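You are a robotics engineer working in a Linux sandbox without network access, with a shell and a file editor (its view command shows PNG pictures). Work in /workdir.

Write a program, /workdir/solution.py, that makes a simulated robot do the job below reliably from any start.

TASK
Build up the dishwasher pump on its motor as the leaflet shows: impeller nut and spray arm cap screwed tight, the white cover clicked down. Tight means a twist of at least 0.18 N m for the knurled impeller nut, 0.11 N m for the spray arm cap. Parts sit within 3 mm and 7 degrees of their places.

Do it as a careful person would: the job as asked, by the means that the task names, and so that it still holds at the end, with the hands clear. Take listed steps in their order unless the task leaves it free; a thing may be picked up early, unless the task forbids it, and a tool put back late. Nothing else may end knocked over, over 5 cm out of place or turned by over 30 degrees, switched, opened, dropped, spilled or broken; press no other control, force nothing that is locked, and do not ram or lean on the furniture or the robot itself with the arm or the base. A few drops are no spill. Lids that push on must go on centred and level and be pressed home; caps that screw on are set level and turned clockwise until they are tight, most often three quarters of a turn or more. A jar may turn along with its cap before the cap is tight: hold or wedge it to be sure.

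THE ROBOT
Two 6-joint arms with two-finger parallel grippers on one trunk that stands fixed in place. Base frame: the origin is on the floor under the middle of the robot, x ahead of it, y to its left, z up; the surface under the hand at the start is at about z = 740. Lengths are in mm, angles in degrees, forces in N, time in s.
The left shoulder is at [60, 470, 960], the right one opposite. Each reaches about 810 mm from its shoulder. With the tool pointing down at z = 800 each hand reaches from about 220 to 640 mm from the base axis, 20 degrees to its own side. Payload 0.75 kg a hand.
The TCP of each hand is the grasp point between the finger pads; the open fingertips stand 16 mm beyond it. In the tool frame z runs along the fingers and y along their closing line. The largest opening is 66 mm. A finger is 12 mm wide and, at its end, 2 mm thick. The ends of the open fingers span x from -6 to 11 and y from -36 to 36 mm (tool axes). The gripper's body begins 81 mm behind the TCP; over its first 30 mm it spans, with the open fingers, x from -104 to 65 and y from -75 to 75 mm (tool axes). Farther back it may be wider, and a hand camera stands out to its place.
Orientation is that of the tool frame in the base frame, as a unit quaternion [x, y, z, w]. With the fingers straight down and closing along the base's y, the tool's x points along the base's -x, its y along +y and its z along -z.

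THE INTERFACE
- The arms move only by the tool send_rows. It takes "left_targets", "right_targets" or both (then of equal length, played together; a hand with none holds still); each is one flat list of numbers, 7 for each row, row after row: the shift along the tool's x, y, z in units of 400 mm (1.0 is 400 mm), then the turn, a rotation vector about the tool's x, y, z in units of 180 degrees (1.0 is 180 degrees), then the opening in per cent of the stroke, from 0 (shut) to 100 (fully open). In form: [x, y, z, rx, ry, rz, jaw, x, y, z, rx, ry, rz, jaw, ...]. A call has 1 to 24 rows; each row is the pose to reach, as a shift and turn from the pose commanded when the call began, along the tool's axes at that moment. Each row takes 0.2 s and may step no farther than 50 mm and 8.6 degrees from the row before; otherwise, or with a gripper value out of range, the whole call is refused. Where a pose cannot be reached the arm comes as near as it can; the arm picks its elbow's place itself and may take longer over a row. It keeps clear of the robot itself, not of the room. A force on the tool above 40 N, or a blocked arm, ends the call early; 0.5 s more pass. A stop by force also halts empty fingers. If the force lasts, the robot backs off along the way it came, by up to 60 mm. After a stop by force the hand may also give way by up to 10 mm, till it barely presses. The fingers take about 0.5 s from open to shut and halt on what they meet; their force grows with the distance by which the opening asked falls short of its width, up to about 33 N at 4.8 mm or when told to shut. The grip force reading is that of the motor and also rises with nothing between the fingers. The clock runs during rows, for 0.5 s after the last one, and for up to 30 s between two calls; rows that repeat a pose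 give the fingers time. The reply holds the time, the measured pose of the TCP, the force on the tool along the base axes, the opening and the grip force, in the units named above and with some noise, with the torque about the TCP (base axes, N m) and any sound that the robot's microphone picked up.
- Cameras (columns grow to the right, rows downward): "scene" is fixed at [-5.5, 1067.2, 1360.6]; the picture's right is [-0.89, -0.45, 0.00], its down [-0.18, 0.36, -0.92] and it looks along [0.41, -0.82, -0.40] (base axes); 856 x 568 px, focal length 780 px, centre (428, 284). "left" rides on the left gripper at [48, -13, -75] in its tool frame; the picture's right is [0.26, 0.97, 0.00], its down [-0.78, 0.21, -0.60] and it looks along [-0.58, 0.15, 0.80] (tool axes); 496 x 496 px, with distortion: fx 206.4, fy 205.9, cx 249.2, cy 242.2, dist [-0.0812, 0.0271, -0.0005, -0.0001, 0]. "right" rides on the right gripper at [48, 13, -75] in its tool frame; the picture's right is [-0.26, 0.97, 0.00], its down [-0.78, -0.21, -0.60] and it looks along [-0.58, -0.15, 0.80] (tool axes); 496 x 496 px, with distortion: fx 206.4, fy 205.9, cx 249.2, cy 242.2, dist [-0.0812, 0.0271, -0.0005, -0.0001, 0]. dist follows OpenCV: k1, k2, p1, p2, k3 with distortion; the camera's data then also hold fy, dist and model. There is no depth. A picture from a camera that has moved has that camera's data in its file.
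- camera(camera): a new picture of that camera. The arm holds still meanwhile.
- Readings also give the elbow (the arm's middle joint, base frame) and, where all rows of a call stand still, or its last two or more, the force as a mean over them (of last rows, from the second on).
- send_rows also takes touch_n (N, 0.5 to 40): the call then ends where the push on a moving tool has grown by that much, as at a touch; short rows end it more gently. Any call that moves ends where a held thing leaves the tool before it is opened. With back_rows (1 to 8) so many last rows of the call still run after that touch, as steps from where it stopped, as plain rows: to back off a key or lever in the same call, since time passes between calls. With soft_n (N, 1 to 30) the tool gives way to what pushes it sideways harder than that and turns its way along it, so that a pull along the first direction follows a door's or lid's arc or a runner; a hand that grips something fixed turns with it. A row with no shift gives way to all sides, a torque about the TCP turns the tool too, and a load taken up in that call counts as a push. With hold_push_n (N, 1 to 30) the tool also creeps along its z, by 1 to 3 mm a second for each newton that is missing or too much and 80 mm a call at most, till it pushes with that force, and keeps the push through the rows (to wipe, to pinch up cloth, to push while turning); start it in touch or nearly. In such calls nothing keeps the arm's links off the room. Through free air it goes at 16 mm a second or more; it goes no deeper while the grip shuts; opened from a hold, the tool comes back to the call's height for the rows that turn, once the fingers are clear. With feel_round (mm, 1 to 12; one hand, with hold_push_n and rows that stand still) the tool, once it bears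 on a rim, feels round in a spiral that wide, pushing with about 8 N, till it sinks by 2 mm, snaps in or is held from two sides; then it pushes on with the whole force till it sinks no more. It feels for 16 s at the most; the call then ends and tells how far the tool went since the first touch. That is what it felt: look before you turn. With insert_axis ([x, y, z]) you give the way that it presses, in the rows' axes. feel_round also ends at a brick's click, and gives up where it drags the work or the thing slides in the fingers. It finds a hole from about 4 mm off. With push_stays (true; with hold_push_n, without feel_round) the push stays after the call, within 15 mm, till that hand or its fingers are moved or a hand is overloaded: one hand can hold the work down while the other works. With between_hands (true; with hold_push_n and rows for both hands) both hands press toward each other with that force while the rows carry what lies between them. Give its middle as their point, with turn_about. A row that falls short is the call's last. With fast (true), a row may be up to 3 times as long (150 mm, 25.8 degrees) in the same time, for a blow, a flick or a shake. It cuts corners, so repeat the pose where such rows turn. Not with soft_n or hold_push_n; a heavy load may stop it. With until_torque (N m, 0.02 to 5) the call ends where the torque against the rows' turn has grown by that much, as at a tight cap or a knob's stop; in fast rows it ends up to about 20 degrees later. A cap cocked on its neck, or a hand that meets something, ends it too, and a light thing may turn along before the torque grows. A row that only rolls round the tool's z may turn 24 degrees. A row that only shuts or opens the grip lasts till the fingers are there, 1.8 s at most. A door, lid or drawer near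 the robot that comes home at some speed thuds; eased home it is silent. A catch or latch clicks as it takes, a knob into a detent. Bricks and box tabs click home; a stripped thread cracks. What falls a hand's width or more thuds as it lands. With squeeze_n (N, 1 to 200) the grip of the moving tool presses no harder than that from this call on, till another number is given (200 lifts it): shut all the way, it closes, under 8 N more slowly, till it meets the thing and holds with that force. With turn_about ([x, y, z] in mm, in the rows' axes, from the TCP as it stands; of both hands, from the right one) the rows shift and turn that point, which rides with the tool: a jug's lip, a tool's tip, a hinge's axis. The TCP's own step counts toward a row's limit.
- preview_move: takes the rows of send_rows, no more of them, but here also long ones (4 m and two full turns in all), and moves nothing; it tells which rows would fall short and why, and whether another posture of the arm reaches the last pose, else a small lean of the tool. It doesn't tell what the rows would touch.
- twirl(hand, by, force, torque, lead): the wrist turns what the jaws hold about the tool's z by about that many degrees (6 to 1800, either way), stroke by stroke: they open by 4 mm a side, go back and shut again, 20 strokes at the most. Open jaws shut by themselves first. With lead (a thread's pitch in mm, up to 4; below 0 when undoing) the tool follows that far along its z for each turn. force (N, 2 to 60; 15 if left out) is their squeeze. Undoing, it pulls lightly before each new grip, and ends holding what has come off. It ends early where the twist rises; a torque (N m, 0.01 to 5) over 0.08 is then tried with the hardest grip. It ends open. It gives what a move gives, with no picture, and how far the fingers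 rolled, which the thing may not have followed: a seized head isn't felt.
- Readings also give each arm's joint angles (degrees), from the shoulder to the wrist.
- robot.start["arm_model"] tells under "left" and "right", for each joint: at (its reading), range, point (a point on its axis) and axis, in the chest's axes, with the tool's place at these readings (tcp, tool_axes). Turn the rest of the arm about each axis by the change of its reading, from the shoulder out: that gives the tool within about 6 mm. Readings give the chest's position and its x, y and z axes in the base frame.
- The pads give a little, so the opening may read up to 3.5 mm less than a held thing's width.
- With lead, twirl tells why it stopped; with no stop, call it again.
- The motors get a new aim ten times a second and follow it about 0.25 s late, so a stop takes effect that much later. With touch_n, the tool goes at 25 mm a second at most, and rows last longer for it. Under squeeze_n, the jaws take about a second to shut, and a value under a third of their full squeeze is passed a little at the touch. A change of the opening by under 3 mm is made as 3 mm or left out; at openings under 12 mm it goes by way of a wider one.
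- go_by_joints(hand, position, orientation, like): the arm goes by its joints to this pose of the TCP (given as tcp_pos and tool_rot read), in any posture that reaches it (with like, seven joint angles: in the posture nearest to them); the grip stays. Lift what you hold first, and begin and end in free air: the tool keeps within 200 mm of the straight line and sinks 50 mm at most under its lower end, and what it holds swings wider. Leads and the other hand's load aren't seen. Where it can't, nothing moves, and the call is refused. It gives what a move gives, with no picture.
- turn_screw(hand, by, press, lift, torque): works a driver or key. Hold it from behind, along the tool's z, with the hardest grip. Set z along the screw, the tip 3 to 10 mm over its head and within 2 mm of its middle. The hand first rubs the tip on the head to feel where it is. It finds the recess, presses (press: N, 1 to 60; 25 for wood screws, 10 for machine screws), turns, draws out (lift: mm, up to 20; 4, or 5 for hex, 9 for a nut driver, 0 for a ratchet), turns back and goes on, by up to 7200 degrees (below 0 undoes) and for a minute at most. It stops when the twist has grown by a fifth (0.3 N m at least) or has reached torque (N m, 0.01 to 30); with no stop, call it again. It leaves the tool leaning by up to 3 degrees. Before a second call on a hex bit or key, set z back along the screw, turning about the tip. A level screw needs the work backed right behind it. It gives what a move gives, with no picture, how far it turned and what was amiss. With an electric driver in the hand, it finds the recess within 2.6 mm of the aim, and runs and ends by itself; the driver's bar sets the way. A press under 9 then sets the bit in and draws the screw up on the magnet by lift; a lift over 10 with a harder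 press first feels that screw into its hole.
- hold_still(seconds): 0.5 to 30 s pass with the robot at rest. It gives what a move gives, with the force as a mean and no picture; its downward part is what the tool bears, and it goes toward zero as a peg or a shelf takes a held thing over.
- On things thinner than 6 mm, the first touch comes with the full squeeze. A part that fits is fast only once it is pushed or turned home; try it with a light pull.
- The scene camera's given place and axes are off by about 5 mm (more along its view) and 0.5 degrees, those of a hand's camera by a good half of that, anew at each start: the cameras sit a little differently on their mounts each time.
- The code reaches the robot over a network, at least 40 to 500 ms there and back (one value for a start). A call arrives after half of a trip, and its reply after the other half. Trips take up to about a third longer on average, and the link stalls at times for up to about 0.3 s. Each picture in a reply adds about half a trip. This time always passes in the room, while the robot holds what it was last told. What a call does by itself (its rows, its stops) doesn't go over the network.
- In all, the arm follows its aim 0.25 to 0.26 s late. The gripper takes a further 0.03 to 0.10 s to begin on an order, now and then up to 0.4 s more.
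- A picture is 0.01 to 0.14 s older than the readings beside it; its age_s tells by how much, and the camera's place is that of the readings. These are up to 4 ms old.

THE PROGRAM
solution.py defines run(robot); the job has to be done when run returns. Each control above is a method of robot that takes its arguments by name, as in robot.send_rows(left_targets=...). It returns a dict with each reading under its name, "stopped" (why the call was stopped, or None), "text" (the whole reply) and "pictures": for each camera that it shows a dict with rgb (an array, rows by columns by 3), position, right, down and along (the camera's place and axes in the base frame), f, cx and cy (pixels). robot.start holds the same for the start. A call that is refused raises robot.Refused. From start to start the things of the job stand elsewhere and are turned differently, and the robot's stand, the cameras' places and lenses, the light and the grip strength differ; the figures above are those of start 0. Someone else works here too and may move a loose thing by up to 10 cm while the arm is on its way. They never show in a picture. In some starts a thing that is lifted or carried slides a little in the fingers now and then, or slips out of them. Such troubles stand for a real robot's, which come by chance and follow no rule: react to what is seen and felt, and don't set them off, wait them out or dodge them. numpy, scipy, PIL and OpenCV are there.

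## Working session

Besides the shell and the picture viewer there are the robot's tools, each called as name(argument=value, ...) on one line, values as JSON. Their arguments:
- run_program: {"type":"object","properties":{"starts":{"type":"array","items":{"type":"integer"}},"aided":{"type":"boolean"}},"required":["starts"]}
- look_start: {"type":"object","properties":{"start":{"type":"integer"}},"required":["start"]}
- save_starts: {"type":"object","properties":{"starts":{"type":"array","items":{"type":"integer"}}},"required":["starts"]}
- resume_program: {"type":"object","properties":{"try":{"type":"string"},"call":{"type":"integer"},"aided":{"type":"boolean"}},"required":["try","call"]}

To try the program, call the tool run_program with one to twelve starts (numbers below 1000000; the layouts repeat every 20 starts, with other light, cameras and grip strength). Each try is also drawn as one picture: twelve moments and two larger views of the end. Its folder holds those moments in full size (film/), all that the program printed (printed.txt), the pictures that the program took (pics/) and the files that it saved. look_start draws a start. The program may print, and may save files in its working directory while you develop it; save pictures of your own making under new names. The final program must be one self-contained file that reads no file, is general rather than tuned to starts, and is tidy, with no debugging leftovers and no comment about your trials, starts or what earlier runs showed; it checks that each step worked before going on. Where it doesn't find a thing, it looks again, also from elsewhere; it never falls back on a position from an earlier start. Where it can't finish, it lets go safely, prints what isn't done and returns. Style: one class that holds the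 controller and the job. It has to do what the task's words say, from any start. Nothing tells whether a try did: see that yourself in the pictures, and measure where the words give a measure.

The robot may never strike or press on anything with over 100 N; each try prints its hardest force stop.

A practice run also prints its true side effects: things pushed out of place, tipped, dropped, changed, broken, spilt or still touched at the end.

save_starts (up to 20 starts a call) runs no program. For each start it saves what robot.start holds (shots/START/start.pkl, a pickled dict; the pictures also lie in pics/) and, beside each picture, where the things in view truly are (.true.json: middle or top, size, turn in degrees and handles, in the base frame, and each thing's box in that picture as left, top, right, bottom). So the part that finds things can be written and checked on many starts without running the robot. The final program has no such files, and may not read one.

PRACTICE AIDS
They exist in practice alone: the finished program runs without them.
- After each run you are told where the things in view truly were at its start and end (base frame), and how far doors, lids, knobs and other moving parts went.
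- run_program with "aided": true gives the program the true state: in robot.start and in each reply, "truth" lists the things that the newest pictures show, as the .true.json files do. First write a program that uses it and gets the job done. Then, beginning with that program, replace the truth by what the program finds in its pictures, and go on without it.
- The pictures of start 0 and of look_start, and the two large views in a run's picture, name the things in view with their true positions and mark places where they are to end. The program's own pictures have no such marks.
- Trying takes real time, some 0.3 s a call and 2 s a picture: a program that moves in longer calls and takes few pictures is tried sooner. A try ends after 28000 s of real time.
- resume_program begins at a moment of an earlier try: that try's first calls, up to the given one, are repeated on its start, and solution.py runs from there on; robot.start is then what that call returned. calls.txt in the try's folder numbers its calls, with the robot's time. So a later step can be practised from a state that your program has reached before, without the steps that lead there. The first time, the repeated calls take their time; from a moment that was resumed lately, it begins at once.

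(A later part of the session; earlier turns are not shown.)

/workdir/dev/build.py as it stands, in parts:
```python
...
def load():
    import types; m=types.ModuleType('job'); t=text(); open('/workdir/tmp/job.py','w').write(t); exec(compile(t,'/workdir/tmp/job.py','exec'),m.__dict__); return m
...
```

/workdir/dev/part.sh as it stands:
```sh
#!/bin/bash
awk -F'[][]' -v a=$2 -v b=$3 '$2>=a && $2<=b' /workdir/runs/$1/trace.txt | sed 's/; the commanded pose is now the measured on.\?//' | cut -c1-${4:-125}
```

```bash
cd /workdir/dev && export OMP_NUM_THREADS=1 && python3 - <<'E'
import pickle,numpy as np
L=pickle.load(open('/workdir/runs/070_start164/rec.pkl','rb')); last=None
for i,(c,k,r) in enumerate(L[:1060]):
    h=r.get('text','').partition('heard')[2][:60]
    T={t['name']:t for t in r.get('truth') or []}; t=T.get('pump cover'); m=T.get('dishwasher pump motor')
    s=t and (t['centre'],t['foot_top_z'],t['tilt'],t['yaw'])
    if h or (i>580 and s and s!=last and i<900): print(i,c[:4],h.strip(),s,m and m['centre'][:2],r.get('stopped'))
    last=s or last
print(L[607][2]['text'][-600:])
E
./part.sh 070_start164 585 770 120 | tail -42
```

```text
602 go_b  ([398.0, 51.0, 866.0], [815.0, 917.0], 0, -68.0) [397.0, 51.0] None
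603 go_b  ([398.0, 51.0, 866.0], [814.0, 918.0], 1, -68.0) [397.0, 51.0] None
604 go_b  ([398.0, 51.0, 866.0], [815.0, 918.0], 0, -68.0) [397.0, 51.0] None
605 go_b  ([398.0, 51.0, 866.0], [814.0, 918.0], 1, -68.0) [397.0, 51.0] None
607 go_b : snap ([398.0, 51.0, 865.0], [814.0, 917.0], 0, -68.0) [397.0, 51.0] None
608 go_b  ([397.0, 51.0, 865.0], [814.0, 916.0], 0, -68.0) [397.0, 51.0] None
785 go_b  ([398.0, 51.0, 865.0], [814.0, 916.0], 0, -68.0) [397.0, 51.0] None
786 came  ([399.0, 53.0, 865.0], [814.0, 916.0], 0, -68.0) [397.0, 51.0] None
788 send  ([398.0, 53.0, 865.0], [814.0, 916.0], 0, -68.0) [397.0, 51.0] None
813 send  ([398.0, 52.0, 865.0], [814.0, 916.0], 0, -68.0) [397.0, 51.0] None
815 send  ([396.0, 52.0, 865.0], [814.0, 916.0], 0, -108.0) [397.0, 51.0] None
816 go_b  ([397.0, 52.0, 867.0], [815.0, 919.0], 1, -108.0) [397.0, 51.0] None
817 send  ([397.0, 51.0, 866.0], [815.0, 917.0], 0, -108.0) [397.0, 51.0] None
824 send  ([397.0, 52.0, 867.0], [815.0, 918.0], 0, 159.0) [397.0, 51.0] None
826 send  ([397.0, 51.0, 866.0], [815.0, 917.0], 0, 159.0) [397.0, 51.0] None
834 send  ([397.0, 51.0, 866.0], [815.0, 918.0], 0, 130.0) [397.0, 51.0] None
835 go_b  ([397.0, 52.0, 867.0], [815.0, 918.0], 0, 130.0) [397.0, 51.0] None
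836 send  ([398.0, 51.0, 866.0], [815.0, 917.0], 0, 130.0) [397.0, 51.0] None
842 send  ([397.0, 52.0, 866.0], [815.0, 917.0], 0, 130.0) [397.0, 51.0] None
843 go_b  ([397.0, 51.0, 866.0], [815.0, 917.0], 0, 130.0) [397.0, 51.0] None
844 send  ([397.0, 51.0, 867.0], [815.0, 918.0], 1, -9.0) [397.0, 51.0] None
845 go_b  ([397.0, 51.0, 867.0], [815.0, 918.0], 0, -9.0) [397.0, 51.0] None
846 send  ([397.0, 51.0, 866.0], [815.0, 917.0], 0, -9.0) [397.0, 51.0] None
855 send  ([398.0, 51.0, 866.0], [815.0, 917.0], 0, -9.0) [397.0, 51.0] None
856 go_b  ([397.0, 51.0, 867.0], [815.0, 918.0], 0, -9.0) [397.0, 51.0] None
857 send  ([397.0, 51.0, 866.0], [815.0, 917.0], 0, -9.0) [397.0, 51.0] None
864 send  ([398.0, 51.0, 866.0], [815.0, 917.0], 0, -9.0) [397.0, 51.0] None
873 send  ([397.0, 51.0, 866.0], [815.0, 917.0], 0, -8.0) [397.0, 51.0] None
875 send  ([397.0, 51.0, 867.0], [815.0, 918.0], 1, -74.0) [397.0, 51.0] None
877 send  ([398.0, 51.0, 866.0], [815.0, 917.0], 0, -74.0) [397.0, 51.0] None
885 send  ([397.0, 51.0, 866.0], [815.0, 918.0], 0, 13.0) [397.0, 51.0] None
886 go_b  ([397.0, 51.0, 866.0], [815.0, 917.0], 0, 12.0) [397.0, 51.0] None
895 go_b  ([397.0, 51.0, 866.0], [815.0, 917.0], 0, 13.0) [397.0, 51.0] None
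896 send  ([397.0, 51.0, 866.0], [815.0, 917.0], 0, 88.0) [397.0, 51.0] None
897 go_b  ([397.0, 51.0, 866.0], [815.0, 917.0], 0, 87.0) [397.0, 51.0] None
st_torque: [0.89, 0.34, 0.11]
left_finger_gap: 66.0
left_grasp_force: 0.2
left_joint angles: [51.2, 42.0, 0.0, 58.8, -1.8, 79.0, 53.1]
left_elbow: [213.9, 278.7, 1143.2]
right_tcp_pos: [298.1, -420.5, 998.4]
right_tool_rot: [-0.115, 0.978, 0.012, 0.171]
right_contact_force: [1.2, 0.2, 1.0]
right_wrist_torque: [0.0, 0.0, 0.02]
right_finger_gap: 65.8
right_grasp_force: 0.1
right_joint angles: [12.1, -34.2, 0.0, 134.8, -0.5, 59.7, -1.2]
right_elbow: [-57.0, -495.0, 1241.8]
chest position: [-0.5, -0.0, 960.0]
chest axes: [[1.0, 0.0, 0.0004], [0.0, 1.0, -0.0001], [-0.0004, 0.0001, 1.0]]
heard: snap
[645]   0.6 -0.0 170.9 t0.1 (1 0 171 t1) .64 m.73 g39.0 Fz1 ->174
[647]   0.5 -0.2 165.7 t0.0 (1 0 166 t1) .55 m.73 g39.0 Fz1 ->169
[649]   0.6 0.1 157.9 t0.1 (1 0 158 t1) .54 m.73 g39.0 Fz1 ->160
[652]   0.6 0.2 134.8 t0.1 (1 0 135 t1) .54 m.68 g39.0 Fz2 ->137
[657] check_seat right lower ring 133
[660]   0.1 -0.4 132.8 t0.0 (1 0 132 t0) .65 m.76 g66.0 Fz1
[660] pick spray arm 0
[665]   130.2 -321.3 4.3 t0.0 (131 -321 4 t0) .68 m.00 g66.0 Fz0
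[665] close_on right head 1 lean 24
[671]   129.4 -321.5 4.3 t0.1 (131 -321 4 t0) .74 m.00 g66.0 Fz1
[674]   129.3 -321.4 4.3 t0.1 (131 -321 4 t0) .71 m.00 g66.0 Fz1
[679]    shut 49.2 tool miss [-0.3 -0.5 -0.7] F [0.7, 0.6, -0.8]
[682]   130.5 -322.2 38.0 t0.6 (132 -322 37 t0) .63 m.00 g49.2 Fz-2
[682] blade 1.468182342432243
[690]   -0.0 0.2 193.9 t0.1 (1 0 192 t1) .57 m.72 g49.2 Fz-2
[692]   0.5 0.6 182.9 t0.3 (2 1 181 t1) .60 m.71 g49.2 Fz-1 ->185
[694]   0.4 0.3 176.2 t0.3 (1 0 174 t1) .60 m.75 g49.2 Fz0 ->179
[696]   -0.2 0.4 173.2 t0.2 (1 0 171 t1) .61 m.74 g49.2 Fz-0 ->174
[698]   -0.1 -0.2 165.3 t0.1 (1 0 164 t1) .58 m.71 g49.2 Fz-0 ->169
[700]   -0.1 0.5 157.9 t0.1 (1 0 156 t1) .48 m.70 g49.2 Fz0 ->160
[702]   -0.1 0.2 141.4 t0.1 (1 0 140 t1) .47 m.68 g49.2 Fz-0 ->144
[707] check_seat right spray arm 141
[710]   -0.4 0.1 140.8 t0.1 (1 0 140 t0) .47 m.73 g66.0 Fz-0
[710] pick upper ring 0
[710] close_on right head 41 lean 17
[715]   96.1 -137.8 4.0 t0.0 (96 -137 4 t0) .76 m.00 g66.0 Fz1
[720]   96.0 -137.8 4.0 t0.0 (96 -137 4 t0) .73 m.00 g60.0 Fz1
[725]    shut 38.4 tool miss [0.2 0.5 0.6] F [0.8, 1.4, -0.1]
[728]   96.9 -136.6 40.8 t1.0 (97 -136 41 t0) .68 m.00 g38.4 Fz-2
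[735]   -0.1 0.8 194.9 t0.2 (0 0 195 t1) .63 m.74 g38.4 Fz-1
[737]   1.8 -0.3 184.8 t0.2 (2 -1 185 t1) .62 m.73 g38.4 Fz1 ->185
[739]   1.0 -0.3 178.3 t0.2 (1 0 178 t1) .62 m.73 g38.4 Fz1 ->179
[741]   -0.1 0.1 167.0 t0.5 (0 0 167 t1) .55 m.71 g38.4 Fz1 ->174
[743]   0.6 -0.1 168.2 t0.1 (1 0 168 t1) .54 m.72 g38.4 Fz-0 ->169
[745]   0.7 0.4 157.6 t0.1 (1 0 158 t0) .57 m.72 g38.4 Fz6 ->162
[750] check_seat right upper ring 159
[753]   0.1 0.0 158.8 t0.0 (1 0 158 t0) .67 m.74 g66.0 Fz-2
[753] pick cap 0
[753] close_on right head 44 lean 18
[758]   16.7 -179.8 3.4 t0.0 (17 -179 4 t0) .73 m.00 g66.0 Fz1
[763]   16.6 -179.9 3.4 t0.0 (17 -179 4 t0) .66 m.00 g60.0 Fz1
[768]    shut 38.2 tool miss [1.3 0.4 0.5] F [-0.9, 0.2, 0.0]
```

```bash
cd /workdir/dev && export OMP_NUM_THREADS=1 && python3 - <<'E'
import pickle,numpy as np,cv2
L=pickle.load(open('/workdir/runs/070_start164/rec.pkl','rb')); print(repr(L[786][2]['text'][:150]),'...',repr(L[786][2]['text'][-120:]))
L=pickle.load(open('/workdir/runs/070_start169/rec.pkl','rb'))
for i in range(363,424):
    c,k,r=L[i]
    if i<386 or c=='camera': print(i,c[:4],k.get('camera',''),k.get('position') and np.round(k['position']),r.get('left_tcp_pos'),r.get('left_joint angles'),r.get('left_contact_force'))
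cs=[i for i in range(363,455) if L[i][0]=='camera']; print(cs)
ims=[]
for i in cs[1:3]+cs[7:17]:
    p=L[i][2]['pictures'][L[i][1]['camera']]; im=np.ascontiguousarray(p['rgb'][::-1,::-1,::-1]); im=cv2.resize(im,(310,310),interpolation=cv2.INTER_AREA); cv2.putText(im,str(i),(3,15),0,.55,(0,255,255),2); ims.append(im)
ims+=[np.zeros_like(ims[0])]*12
cv2.imwrite('/workdir/tmp/s.png',np.vstack([np.hstack(ims[:6]),np.hstack(ims[6:12])]))
E
```

```text
'taken' ... 'taken'
363 came left None None None None
364 go_b  [ 424.   -3. 1005.] [424.1, -3.8, 973.8] [46.0, 40.8, 0.0, 48.1, 20.2, 75.8, -32.3] [5.3, -5.3, 1.4]
365 go_b  [425.  -9. 968.] [423.5, -8.1, 959.0] [42.6, 48.5, 0.0, 39.4, 32.4, 84.0, -60.9] [-4.9, 5.2, -1.6]
366 go_b  [410.   5. 950.] [409.7, 4.6, 942.0] [40.3, 54.8, 0.0, 33.2, 40.2, 94.9, -87.1] [-3.1, 2.4, 0.2]
367 go_b  [383.  34. 924.] [383.2, 32.5, 919.3] [39.7, 58.1, 0.0, 33.4, 42.3, 105.7, -112.7] [-0.2, -0.6, 1.5]
368 go_b  [392.  19. 836.] [390.5, 22.2, 831.0] [40.1, 67.2, 0.0, 32.3, 41.2, 98.8, -118.0] [-4.4, 3.2, 0.4]
369 came left None None None None
370 go_b  [396.  19. 849.] [391.8, 21.1, 830.6] [40.1, 67.5, 0.0, 31.5, 41.2, 98.8, -118.1] [0.5, -0.1, -0.4]
371 send  None [392.2, 21.6, 832.7] [40.0, 67.4, 0.0, 31.3, 41.2, 99.0, -118.2] [-4.2, 3.6, -0.2]
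372 go_b  [393.  21. 822.] [393.3, 21.6, 825.4] [39.8, 67.0, 0.0, 33.6, 41.5, 97.0, -120.2] [5.3, -0.1, 13.5]
373 go_b  [394.  19. 811.] [397.4, 21.1, 822.9] [39.6, 68.1, 0.0, 31.8, 41.5, 97.2, -120.3] [-0.9, 7.8, 15.7]
374 go_b  [390.  21. 791.] [398.4, 20.6, 821.9] [39.2, 67.4, 0.0, 33.9, 42.5, 95.6, -121.8] [5.4, 5.8, 30.1]
375 came left None None None None
376 go_b  [397.  19. 815.] [399.7, 21.2, 821.4] [39.1, 68.5, 0.0, 31.8, 42.3, 96.9, -121.7] [-5.7, 9.9, 12.8]
377 go_b  [396.  19. 805.] [397.7, 20.8, 806.8] [39.5, 69.3, 0.0, 32.6, 41.5, 95.4, -121.0] [-0.1, 0.9, 1.0]
378 go_b  [392.  20. 800.] [395.5, 21.4, 804.1] [39.5, 69.3, 0.0, 33.2, 41.6, 95.3, -121.1] [0.4, 0.3, 2.2]
379 go_b  [394.  19. 794.] [394.2, 21.7, 798.6] [39.8, 69.4, 0.0, 33.9, 41.1, 94.5, -121.1] [-0.2, 0.9, 1.6]
380 go_b  [394.  23. 790.] [391.0, 24.0, 790.1] [39.7, 69.6, 0.0, 35.5, 41.3, 93.9, -121.5] [0.2, -0.6, 0.1]
381 go_b  [393.  21. 864.] [389.8, 28.4, 828.0] [39.6, 65.6, 0.0, 36.0, 40.9, 97.6, -119.0] [2.3, -0.8, -1.7]
382 go_b  [391.  21. 914.] [389.2, 24.9, 881.1] [39.9, 61.4, 0.0, 34.0, 41.8, 101.2, -116.2] [-0.1, 0.9, -1.8]
383 go_b  [389.  31. 954.] [387.3, 30.9, 922.8] [39.5, 57.5, 0.0, 33.7, 42.3, 104.6, -114.0] [1.0, -1.3, -1.2]
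384 go_b  [388.  29. 938.] [387.6, 30.7, 925.6] [39.6, 57.4, 0.0, 33.2, 42.3, 104.7, -113.8] [2.1, -1.7, -0.5]
385 send  None [387.7, 30.7, 925.3] [39.6, 57.4, 0.0, 33.3, 42.2, 104.7, -113.8] [1.6, 0.3, -0.3]
394 came right None None None None
397 came right None None None None
401 came right None None None None
404 came right None None None None
409 came left None None None None
412 came left None None None None
416 came left None None None None
419 came left None None None None
[363, 369, 375, 394, 397, 401, 404, 409, 412, 416, 419, 425, 427, 430, 433, 436, 438, 442, 446, 449, 452]
```

View /workdir/tmp/s.png

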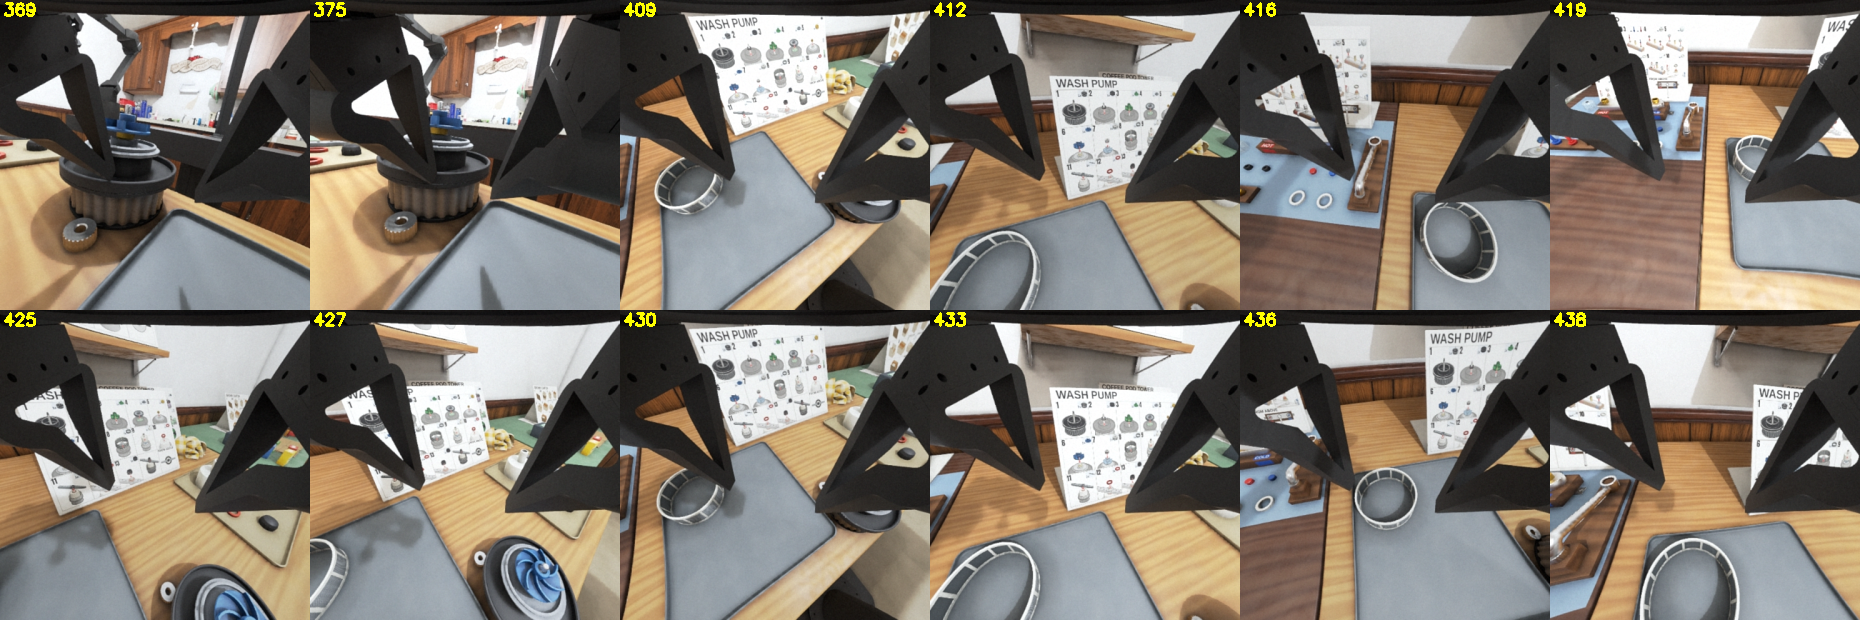

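```bash
cd /workdir; wc -l src/*.py; cat src/e_job.py
```

```text
  256 src/a_head.py
  136 src/b_model.py
  421 src/c_vision.py
  212 src/d_motion.py
  507 src/e_job.py
 1532 total
    # ------------------------------------------------------------------ gripping

    @staticmethod
    def grip_pose(foot, tip_height, heading, lean, aside=0):
        """Tool pose with an upright thing between the pads, and the fingertips this high over its foot."""
        axes = pointing(heading, lean)
        rise = tip_height + 3.8 * np.cos(np.radians(lean)) + 5 * np.sin(np.radians(lean))
        return foot + rise * UP - axes @ [3, aside, 13], axes

    def close_on(self, hand, name, tip_height, width, heading, lean, squeeze):
        """Comes down over a thing, keeping an eye on it, and shuts the fingers."""
        def pose(above):
            foot, axes = self.pose(name)
            foot = foot + (axes[:, 2] - UP) * tip_height
            return self.grip_pose(foot, tip_height + above, heading, lean, ASIDE.get(name, 0))

        clear = top_of(name) - tip_height
        self.travel(hand, *pose(clear + 45))
        self.check(self.picture(hand), name, 4)
        self.set_jaws(hand, width + 20)
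        self.move(hand, *pose(clear + 8), step=25)
        self.check(self.picture(hand), name, 1)
        self.move(hand, *pose(5), step=12)
        self.settle(hand, *pose(0))
        self.set_jaws(hand, 0, squeeze_n=squeeze)
        if not max(width - 5, 1.2) < self.gap(hand) < width + 1.5:
            raise Trouble(f'the fingers did not close on the {name}', name)

    def clearance(self, name, foot, heading, lean):
        """Least distance from the hand to other things on its way down to grip a part that stands here.

        It is below zero where they would meet, or where a finger is across a tray's rim from the part.
        """
        finger = np.vstack([np.linspace(FINGER_HULLS[0][:4], FINGER_HULLS[0][4:], 6).reshape(-1, 3), FINGER_HULLS[1]])
        finger = finger + [0, PARTS[name].width / 2 + 10, 0]
        place, axes = self.grip_pose(foot, PARTS[name].grip, heading, lean, ASIDE.get(name, 0))
        points = place + np.vstack([finger, finger * [1, -1, 1], BODY]) @ axes.T
        posts = [(self.foot(other), outer, top) for other in self.support if other != name
                 for _, outer, _, top in SHAPES[other].tubes]
        if 'spray arm' in self.support and name != 'spray arm':
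            along = turn([0, 0, self.blade])[:, 0]
            posts += [(self.foot('spray arm') + out * along, 17, 16) for out in range(-140, 141, 14)]
        gaps = np.array([(np.hypot(*(points - base)[:, :2].T) - radius, points[:, 2] - base[2] - top)
                         for base, radius, top in posts])
        room = np.linalg.norm(np.maximum(gaps, 0), axis=1) + np.minimum(gaps.max(1), 0)
        short_of_rim = self.beyond_rim(points[points[:, 2] < RIM]) * np.sign(self.beyond_rim(foot))
        return min([room.min(), *(short_of_rim - 4)])

    def roomy_heading(self, name, foot, wished, lean):
        """A heading near the one wished at which the hand has room around a part that stands here."""
        def merit(heading):
            return min(self.clearance(name, foot, heading, lean), 10) - abs(heading - wished) / 30

        return self.blade if name == 'spray arm' else max(wished + np.arange(-60, 61, 6), key=merit)

    def plan_grip(self, name, attempt):
        """Heading and lean for taking a part: clear of the others, and within reach at the motor too."""
        part, hand, foot = PARTS[name], PARTS[name].hand, self.foot(name)
        over_motor = np.r_[self.foot('motor')[:2], self.stack_top() + part.grip + 28]
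        lean_there = max(8, least_lean(hand, over_motor, self.working_heading(name)))

        def lean(heading):
            return max(lean_there, least_lean(hand, foot + (part.grip + 50) * UP, heading))

        def merit(heading):
            room = self.clearance(name, foot, heading, lean(heading))
            return min(room, 10) - abs(heading - wished) / 30 - (lean(heading) - lean_there) / 5

        wished = bearing(hand, foot) + (0, 0, 45, -45, 90, -90)[attempt % 6]
        heading = self.blade if name == 'spray arm' else max(bearing(hand, foot) + np.arange(-90, 91, 6), key=merit)
        return heading, lean(heading)

    def pick(self, name, attempt):
        """Takes up a part; one that lies close by the motor is drawn out at a slant."""
        part, hand = PARTS[name], PARTS[name].hand
        if name == 'spray arm':
            place = self.foot(name) + 150 * UP
            self.travel(hand, place, pointing(self.blade, least_lean(hand, place, self.blade)))
            view = self.picture(hand)
            self.check(view, name, 4)
            self.find_blades([view])
        heading, lean = self.plan_grip(name, attempt)
        foot, loose = self.foot(name), self.support[name] == 'table'
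        x, y, _ = self.foot('motor') - foot
        cramped = loose and np.hypot(x, y) < 115 and self.clearance(name, foot, heading, lean) < 1
        if cramped:
            heading, lean = self.roomy_heading(name, foot, np.degrees(np.arctan2(y, x)), SLANT), SLANT
        self.close_on(hand, name, part.grip, part.width, heading, lean, part.squeeze)
        (origin, frame), level = self.tool(hand), turn([0, 0, heading])
        offset, tilt = (self.foot(name) - origin) @ frame, self.state[self.slot[name]][3:]
        offset[1] = ASIDE.get(name, 0)
        awkward = cramped or loose and np.hypot(*tilt) > 7
        by_rim = abs(self.beyond_rim(foot)) < radius_of(name) + 4
        if loose and not awkward and not by_rim or name not in self.spots:
            self.spots[name] = self.foot(name)
        self.support[name], self.attitude[name] = hand, frame.T @ level
        self.forget(name, [*(frame @ offset @ level), 0, tilt @ level[:2, 1]], [.8, .6, .8, .5, 1])
        self.move(hand, origin + 35 * UP - 35 * cramped * level[:, 0], frame, step=20, touching=True)
        view = self.picture(hand)
        self.measure(view, [name])
        self.check_hold(view, name)
        if awkward and np.linalg.norm(foot - self.spots[name]) > 15:
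            raise Trouble(f'the {name} lay awkwardly; it is put back and taken anew')

    def still_held(self, name):
        return self.gap(self.support[name]) > max(PARTS[name].width - 5.5, 1)

    def check_hold(self, view, name):
        """Makes sure that a part is still held; it has to be seen unless the shaft or tower guides it."""
        if not self.still_held(name):
            raise Trouble(f'the {name} slipped out', name)
        off = self.foot(name) - self.place_for(name, PARTS[name].mouth)
        guided = np.hypot(*off[:2]) < 4 and off[2] < -5
        if self.follow(view, name) < SEEN and not guided:
            raise Trouble(f'the {name} sits askew in the fingers', name)

    def watch(self, name, slack):
        """Measures how a part sits in the fingers, and the motor, which may be so many mm off."""
        view = self.picture(self.support[name])
        self.check_hold(view, name)
        self.check(view, 'motor', slack)

    def working_heading(self, name):
        return BLADE_HEADING if name == 'spray arm' else bearing(PARTS[name].hand, self.foot('motor'))

    def carrying_pose(self, name, foot, axes=None):
        """Tool pose at which a held part has its foot at this place and, given no axes, stands upright."""
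        hand = self.support[name]
        (origin, frame), (place, own) = self.tool(hand), self.pose(name)
        offset = (place - origin) @ frame
        if axes is None:
            axis = own[:, 2] @ frame
            ahead = unit(np.cross([0, 1, 0], axis))
            level = turn([0, 0, self.working_heading(name)])
            for lean in range(7):
                axes = level @ turn([0, -lean, 0]) @ np.array([ahead, np.cross(axis, ahead), axis])
                if stretch(hand, foot - axes @ offset, axes) <= REACH + 8:
                    break
            else:
                raise Trouble(f'the {name} cannot be brought there as it sits in the fingers', name)
        return foot - axes @ offset, axes

    def let_go(self, hand, spread=10):
        """Opens the fingers a little and lifts them clear."""
        self.set_jaws(hand, self.gap(hand) + spread + 3)
        place, axes = self.tool(hand)
        self.move(hand, place + 8 * UP, axes, touching=True)
        self.move(hand, place + 20 * UP, axes)
        self.rise(hand)

    def put_back(self, name):
        """Sets a held part down where it lay."""
        part, hand, spot = PARTS[name], PARTS[name].hand, self.spots[name]
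        lean = np.degrees(np.arccos(-self.attitude[name][2, 2]))
        axes = turn([0, 0, self.roomy_heading(name, spot, bearing(hand, spot), lean)]) @ self.attitude[name].T
        self.travel(hand, *self.carrying_pose(name, spot + 30 * UP, axes))
        for height in range(20, -3, -3):
            place, _ = self.carrying_pose(name, spot + height * UP, axes)
            place[2] = max(place[2], spot[2] + part.grip + 14)
            self.move(hand, place, axes, touching=True)
            if self.tool(hand)[0][2] > place[2] + 4:
                break
        self.lay(name, spot, 5)
        self.let_go(hand)

    # ------------------------------------------------------------------ the motor

    def stack_top(self):
        return max(self.foot(name)[2] + top_of(name) for name in ['motor'] + self.on_motor())

    def best_stand(self):
        """Where between the trays both hands get at the motor best, one of them upright."""
        here = self.foot('motor')
        left, right = ([spot[1] for name, spot in self.spots.items() if PARTS[name].hand == hand] for hand in HANDS)
        if len(left) < 3 or len(right) < 3:
            return here
        front = sorted(spot[0] for spot in self.spots.values())[1] - 25
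        lane = np.arange(max(right) + 140, min(left) - 122, 6)

        def cost(place):
            near, far = sorted(stretch(hand, place + 190 * UP, pointing(0, 0)) for hand in HANDS)
            way = np.linalg.norm(place - here)
            return max(near, 560) + max(far, 590) / 3 + (way > 0) * (8 + .05 * way)

        return min([here] + [np.array([x, y, TABLE]) for x in np.arange(front, here[0], 10) for y in lane], key=cost)

    def drag(self, hand, way):
        """Slides what a hand grips along the table; the soft arm has to be aimed well ahead of it."""
        aim, axes = self.tool(hand)
        end, ahead = aim + way, unit(way)
        for _ in range(60):
            place = self.tool(hand)[0]
            rest = (end - place) * [1, 1, 0]
            if rest @ ahead < 3 or np.linalg.norm(aim - place) > 60 or self.gap(hand) < 5:
                break
            aim = aim + np.clip(rest - ahead * max(rest @ ahead - 8, 0), -8, 8)
            self.move(hand, aim, axes, touching=True)

    def bring_motor(self):
        """Slides the motor, held low on its shaft, to where the hands can work on it."""
        height = max([64] + [PARTS[name].seat + top_of(name) + 3 for name in self.on_motor()])
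        if height > 100 or np.linalg.norm(self.foot('motor') - self.stand) < 20:
            return
        goal = self.best_stand()
        for _ in range(4):
            here = self.foot('motor')
            if np.linalg.norm(goal - here) < 12:
                self.stand = here
                return
            hand = self.nearest_hand(here)
            self.take_turn(hand)
            self.close_on(hand, 'motor', height, 10, bearing(hand, here), least_lean(hand, here + 135 * UP), 200)
            here, start = self.foot('motor'), self.tool(hand)[0]
            self.drag(hand, goal - here)
            self.lay('motor', here + self.tool(hand)[0] - start, 3)
            self.let_go(hand, 20)
            self.set_jaws(hand, STROKE)
            self.check(self.picture(hand), 'motor', 3)
        raise Trouble('the motor does not come along', 'motor')

    # ------------------------------------------------------------------ fitting

    def place_for(self, name, height):
        return np.r_[self.foot(PARTS[name].onto)[:2], TABLE + height]

    def lower(self, name, height, axes=None):
        """Moves a held part over its place, with its foot this high.  Gives what it then misses by."""
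        self.move(self.support[name], *self.carrying_pose(name, self.place_for(name, height), axes),
                  step=15, touching=axes is not None)
        self.watch(name, .3)
        return self.foot(name) - self.place_for(name, height)

    def sink(self, name, heights, axes):
        """Lowers a held part through these heights till it catches.  Gives how high its foot then is."""
        for height in heights:
            for extra in (0, 2, 4):
                miss = self.lower(name, height - extra, axes)[2] - extra
                if miss < 2.2 or self.reply[self.support[name] + '_contact_force'][2] > 4:
                    break
            if miss > 2.2:
                break
        return height + miss

    def insert(self, name):
        """Carries the held part to the motor and down over the shaft or tower.

        A part that catches when it is well on slides the rest of the way once it is let go.
        """
        part, hand = PARTS[name], PARTS[name].hand
        top = self.stack_top() - TABLE
        self.travel(hand, *self.carrying_pose(name, self.place_for(name, top + 20)))
        self.watch(name, 4)
        if part.mouth < top - 10:
            self.lower(name, top + 5)
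        heights = sorted({max(part.mouth - depth, part.let_go) for depth in (2, 7, 16, 99)}, reverse=True)
        well_on = part.mouth - (.5 if name in THREADS else 6)
        for _ in range(4):
            self.lower(name, part.mouth + 9)
            for _ in range(3):
                if np.hypot(*self.lower(name, part.mouth + 3)[:2]) < 1:
                    break
            axes = self.carrying_pose(name, self.place_for(name, part.mouth))[1]
            if self.sink(name, heights, axes) < well_on:
                return
        raise Trouble(f'the {name} does not go on', name)

    def check_seat(self, hand, name, height):
        """Makes sure that a part sits this high on the motor."""
        self.set_on_motor(name, height)
        self.set_jaws(hand, STROKE)
        view = self.picture(hand)
        self.check(view, 'motor', 1.5)
        there, best = self.fit_of(view, name), self.follow(view, name)
        miss = np.linalg.norm(self.foot(name) - self.foot('motor') - height * UP)
        if best < SEEN or (miss > 3 and there < .6 * best):
            raise Trouble(f'the {name} is not on its seat', name)
        if miss > 2:
            self.set_on_motor(name, height)

    def unsettle_cover(self, lift):
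        """Allows that the loose cover has shifted, with all that is on it."""
        riders = [name for name in self.on_motor() if 'cover' in (name, PARTS[name].onto)]
        for way, spread in enumerate((1.5, 1.5, lift)):
            slots = [self.slot[name][way] for name in riders]
            self.cov[np.ix_(slots, slots)] += spread ** 2

    def centre_cover(self, hand):
        """Shifts the loose cover onto the motor's axis, by its tower or the uppermost part on that."""
        name = self.on_motor()[-1]
        for other in self.done[list(PARTS).index('filter'):]:
            self.set_on_motor(other, PARTS[other].seat)
        self.loosen('filter', [1, 1, 0, 0, 0])
        self.unsettle_cover(.5)
        for side, slack in ((-60, 4), (60, 1), (0, 0)):
            axes = pointing(bearing(hand, self.foot('motor')) + side, 0)
            self.travel(hand, np.r_[self.foot('motor')[:2], self.safe_height(hand)] + 70 * axes[:, 0], axes)
            self.check(self.picture(hand), 'motor', slack)
        self.close_on(hand, name, PARTS[name].grip, PARTS[name].width, self.blade, 0, 200)
        place, axes = self.tool(hand)
        for _ in range(6):
            self.move(hand, place + 6 * UP, axes, touching=True)
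            self.unsettle_cover(2)
            self.check(self.picture(hand), 'motor', 0)
            offset = (self.foot('cover') - self.foot('motor')) * [1, 1, 0]
            if np.linalg.norm(offset) < .7:
                break
            place = place - .8 * offset
        self.move(hand, np.r_[self.tool(hand)[0][:2], place[2] - 1], axes, touching=True)
        self.let_go(hand)

    def press_cover(self, hand):
        """Pushes on the cover with a fingertip on each side of its tower, giving way to side forces."""
        place, axes = self.grip_pose(self.foot('cover'), 62, self.blade, 0)
        self.travel(hand, place, axes, step=25)
        for _ in range(22):
            force = np.array(self.reply[hand + '_contact_force'])
            if self.clicked or force[2] > 35:
                break
            place = place + np.r_[.15 * force[:2] * (force[2] > 8), -3]
            self.move(hand, place, axes, touching=True)
        self.relax(hand)
        self.rise(hand)

    def click_down(self):
        """Presses the cover till it snaps, which it does only when it is centred."""
        hand = self.nearest_hand(self.foot('motor'))
        self.take_turn(hand)
        self.travel(hand, *self.grip_pose(self.foot('cover'), 135, self.blade, 0))
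        view = self.picture(hand)
        self.check(view, 'motor', 4)
        if 'spray arm' in self.done:
            self.find_blades([view])
        for attempt in range(4):
            if attempt:
                self.centre_cover(hand)
            self.press_cover(hand)
            if self.clicked:
                self.unsettle_cover(1)
                return self.set_on_motor('cover', PARTS['cover'].seat)
        raise Trouble('the cover does not click')

    def grip_on_axis(self, hand, name, place, axes, squeezes):
        """Takes hold of a threaded part, anew if the tool is off its axis and would swing it around."""
        for _ in range(4):
            self.set_jaws(hand, PARTS[name].width + 18)
            self.settle(hand, place, axes)
            self.set_jaws(hand, 0, squeeze_n=squeezes[0])
            if np.hypot(*(self.tool(hand)[0] - place)[:2]) < 1.1:
                break
        for squeeze in squeezes[1:]:
            self.set_jaws(hand, 0, squeeze_n=squeeze)
        if abs(self.gap(hand) - PARTS[name].width + 1) > 4:
            raise Trouble(f'the fingers did not close on the {name}', name)

    def learn_axis(self, hand, name, place, axes):
        """Corrects the aim by how far a part has swung the tool around in a stroke from this pose."""
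        arm, (end, turned) = self.arms[hand], self.tool(hand)
        swing = turned[:, 0] - axes[:, 0]
        felt, seen = (end - place) @ swing / (swing @ swing), (place - self.foot(name))[:2] @ axes[:2, 0]
        arm.off_axis += .4 * (np.clip(felt - seen, -2, 3) - arm.off_axis)

    def stroke(self, hand, name, firm, place, axes):
        """Grips a threaded part and turns it.  Gives how that ended: 'tight', 'slipped' or 'free'.

        A firm stroke is short and slow, and after its stop it gives the part a few degrees more.
        """
        squeezes, twist, aside = THREADS[name][firm]
        self.grip_on_axis(hand, name, place - (self.arms[hand].off_axis + aside) * axes[:, 0], axes, squeezes)
        place, axes = self.tool(hand)
        self.move(hand, place - 2.5 * UP, axes, touching=True)
        place, axes = self.tool(hand)
        stopped = self.send(hand, np.arange(1, 25) * (2 if firm else 12), until_torque=twist)
        tight = 'torque grew' in (stopped or '')
        if stopped and not tight and 'left the tool' not in stopped:
            raise Trouble(stopped, name)
        if tight and firm:
            self.relax(hand)
            self.send(hand, np.arange(1, 5) * 1.5, until_torque=1.3 * twist)
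        outcome = 'tight' if tight else 'slipped' if self.gap(hand) < PARTS[name].width - 4 else 'free'
        if outcome == 'free' and not firm and not stopped:
            self.learn_axis(hand, name, place, axes)
        self.set_jaws(hand, PARTS[name].width + 18)
        return outcome

    def screw(self, name):
        """Runs a part down its thread, then turns it till two firm strokes have ended on its twist."""
        part, hand = PARTS[name], self.nearest_hand(self.foot('motor'))
        arm, heading = self.arms[hand], bearing(hand, self.foot('motor'))

        def pose(above, roll):
            height = TABLE + part.seat + part.grip + 19.5 + above
            return np.r_[self.foot(name)[:2], height], pointing(heading + roll, 0)

        self.take_turn(hand)
        self.travel(hand, *pose(45, 0))
        self.check(self.picture(hand), 'motor', 4)
        self.set_jaws(hand, part.width + 18)
        self.move(hand, *pose(8, 0), step=20)
        firm, stops = False, 0
        for _ in range(20):
            self.drive(hand, np.r_[arm.joints[:5], -140])
            self.doubt(name, 1.5)
            self.check(self.picture(hand), 'motor', 1)
            outcome = self.stroke(hand, name, firm, *pose(0, 140))
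            stops = 0 if outcome == 'free' else stops + (firm and outcome == 'tight')
            if stops == 2 or part.onto == 'cover' and not self.clicked:
                break
            firm = outcome != 'free'
        self.rise(hand)
        self.drive(hand, np.r_[arm.joints[:5], 0])
        if part.onto == 'cover' and not self.clicked:
            raise Trouble('the cover came loose')
        if stops < 2:
            raise Trouble(f'the {name} does not get tight', name)
        self.check_seat(hand, name, part.seat)

    def fit(self, name, attempt):
        """Does what is left to do to get a part in place."""
        part, hand = PARTS[name], PARTS[name].hand
        for thing in ('motor', name):
            if thing not in self.support:
                self.search(thing)
        self.bring_motor()
        height = part.let_go if name in THREADS else part.seat
        if self.support[name] != 'motor' or self.foot(name)[2] > TABLE + height + 3:
            self.take_turn(hand)
            self.pick(name, attempt)
            self.insert(name)
            if name == 'spray arm':
                self.blade = BLADE_HEADING
            self.set_on_motor(name, height)
            self.let_go(hand)
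            self.check_seat(hand, name, height)
        if 'cover' in self.on_motor() and not self.clicked:
            self.click_down()
        if name in THREADS:
            self.screw(name)

    # ------------------------------------------------------------------ the job

    def free_hands(self):
        """Puts down what a hand holds, opens the fingers and lifts them clear."""
        for hand in HANDS:
            name = self.held(hand)
            if name:
                self.relax(hand)
                if self.still_held(name):
                    self.put_back(name)
                else:
                    self.lay(name, self.foot(name), 50)
            if self.arms[hand].jaw == 0:
                self.let_go(hand)
            self.rise(hand)

    def recover(self, trouble):
        """Gets back to free hands, with every thing at a known place."""
        held = [self.held(hand) for hand in HANDS]
        self.free_hands()
        for name in ('motor', *PARTS):
            if name in (trouble.lost, *held) or (name == 'motor' and name not in self.support):
                self.search(name)

    def start_afresh(self):
        """Drops what was measured so far, in case that is what is wrong, and looks over the table again."""
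        self.free_hands()
        for hand in HANDS:
            self.forget(hand, self.state[self.slot[hand]], ARM_SPREAD)
        self.support = dict.fromkeys(self.on_motor(), 'motor')
        for name in self.on_motor():
            self.set_on_motor(name, PARTS[name].seat if name in self.done else self.foot(name)[2] - TABLE)
        self.survey()

    def complete(self, name):
        """Fits a part, starting over whenever a step goes wrong."""
        trouble = None
        for attempt in range(ATTEMPTS):
            try:
                if attempt == ATTEMPTS // 2:
                    self.start_afresh()
                if trouble:
                    self.recover(trouble)
                self.fit(name, attempt)
                return self.done.append(name)
            except Trouble as new:
                print(f'{name}: {new}')
                trouble = new
        raise Trouble(f'the {name} could not be fitted')

    def run(self):
        try:
            self.survey()
            for name in PARTS:
                self.complete(name)
        except Trouble as trouble:
            print(f'Giving up: {trouble}')
        try:
            self.free_hands()
            for hand in HANDS:
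                self.station(hand, *PARK)
        except Trouble as trouble:
            print(f'The hands are not parked: {trouble}')
        left = [name for name in PARTS if name not in self.done]
        print('Not done: ' + ', '.join(left) if left else 'The pump is built up.')


def run(robot):
    PumpBuilder(robot).run()
```

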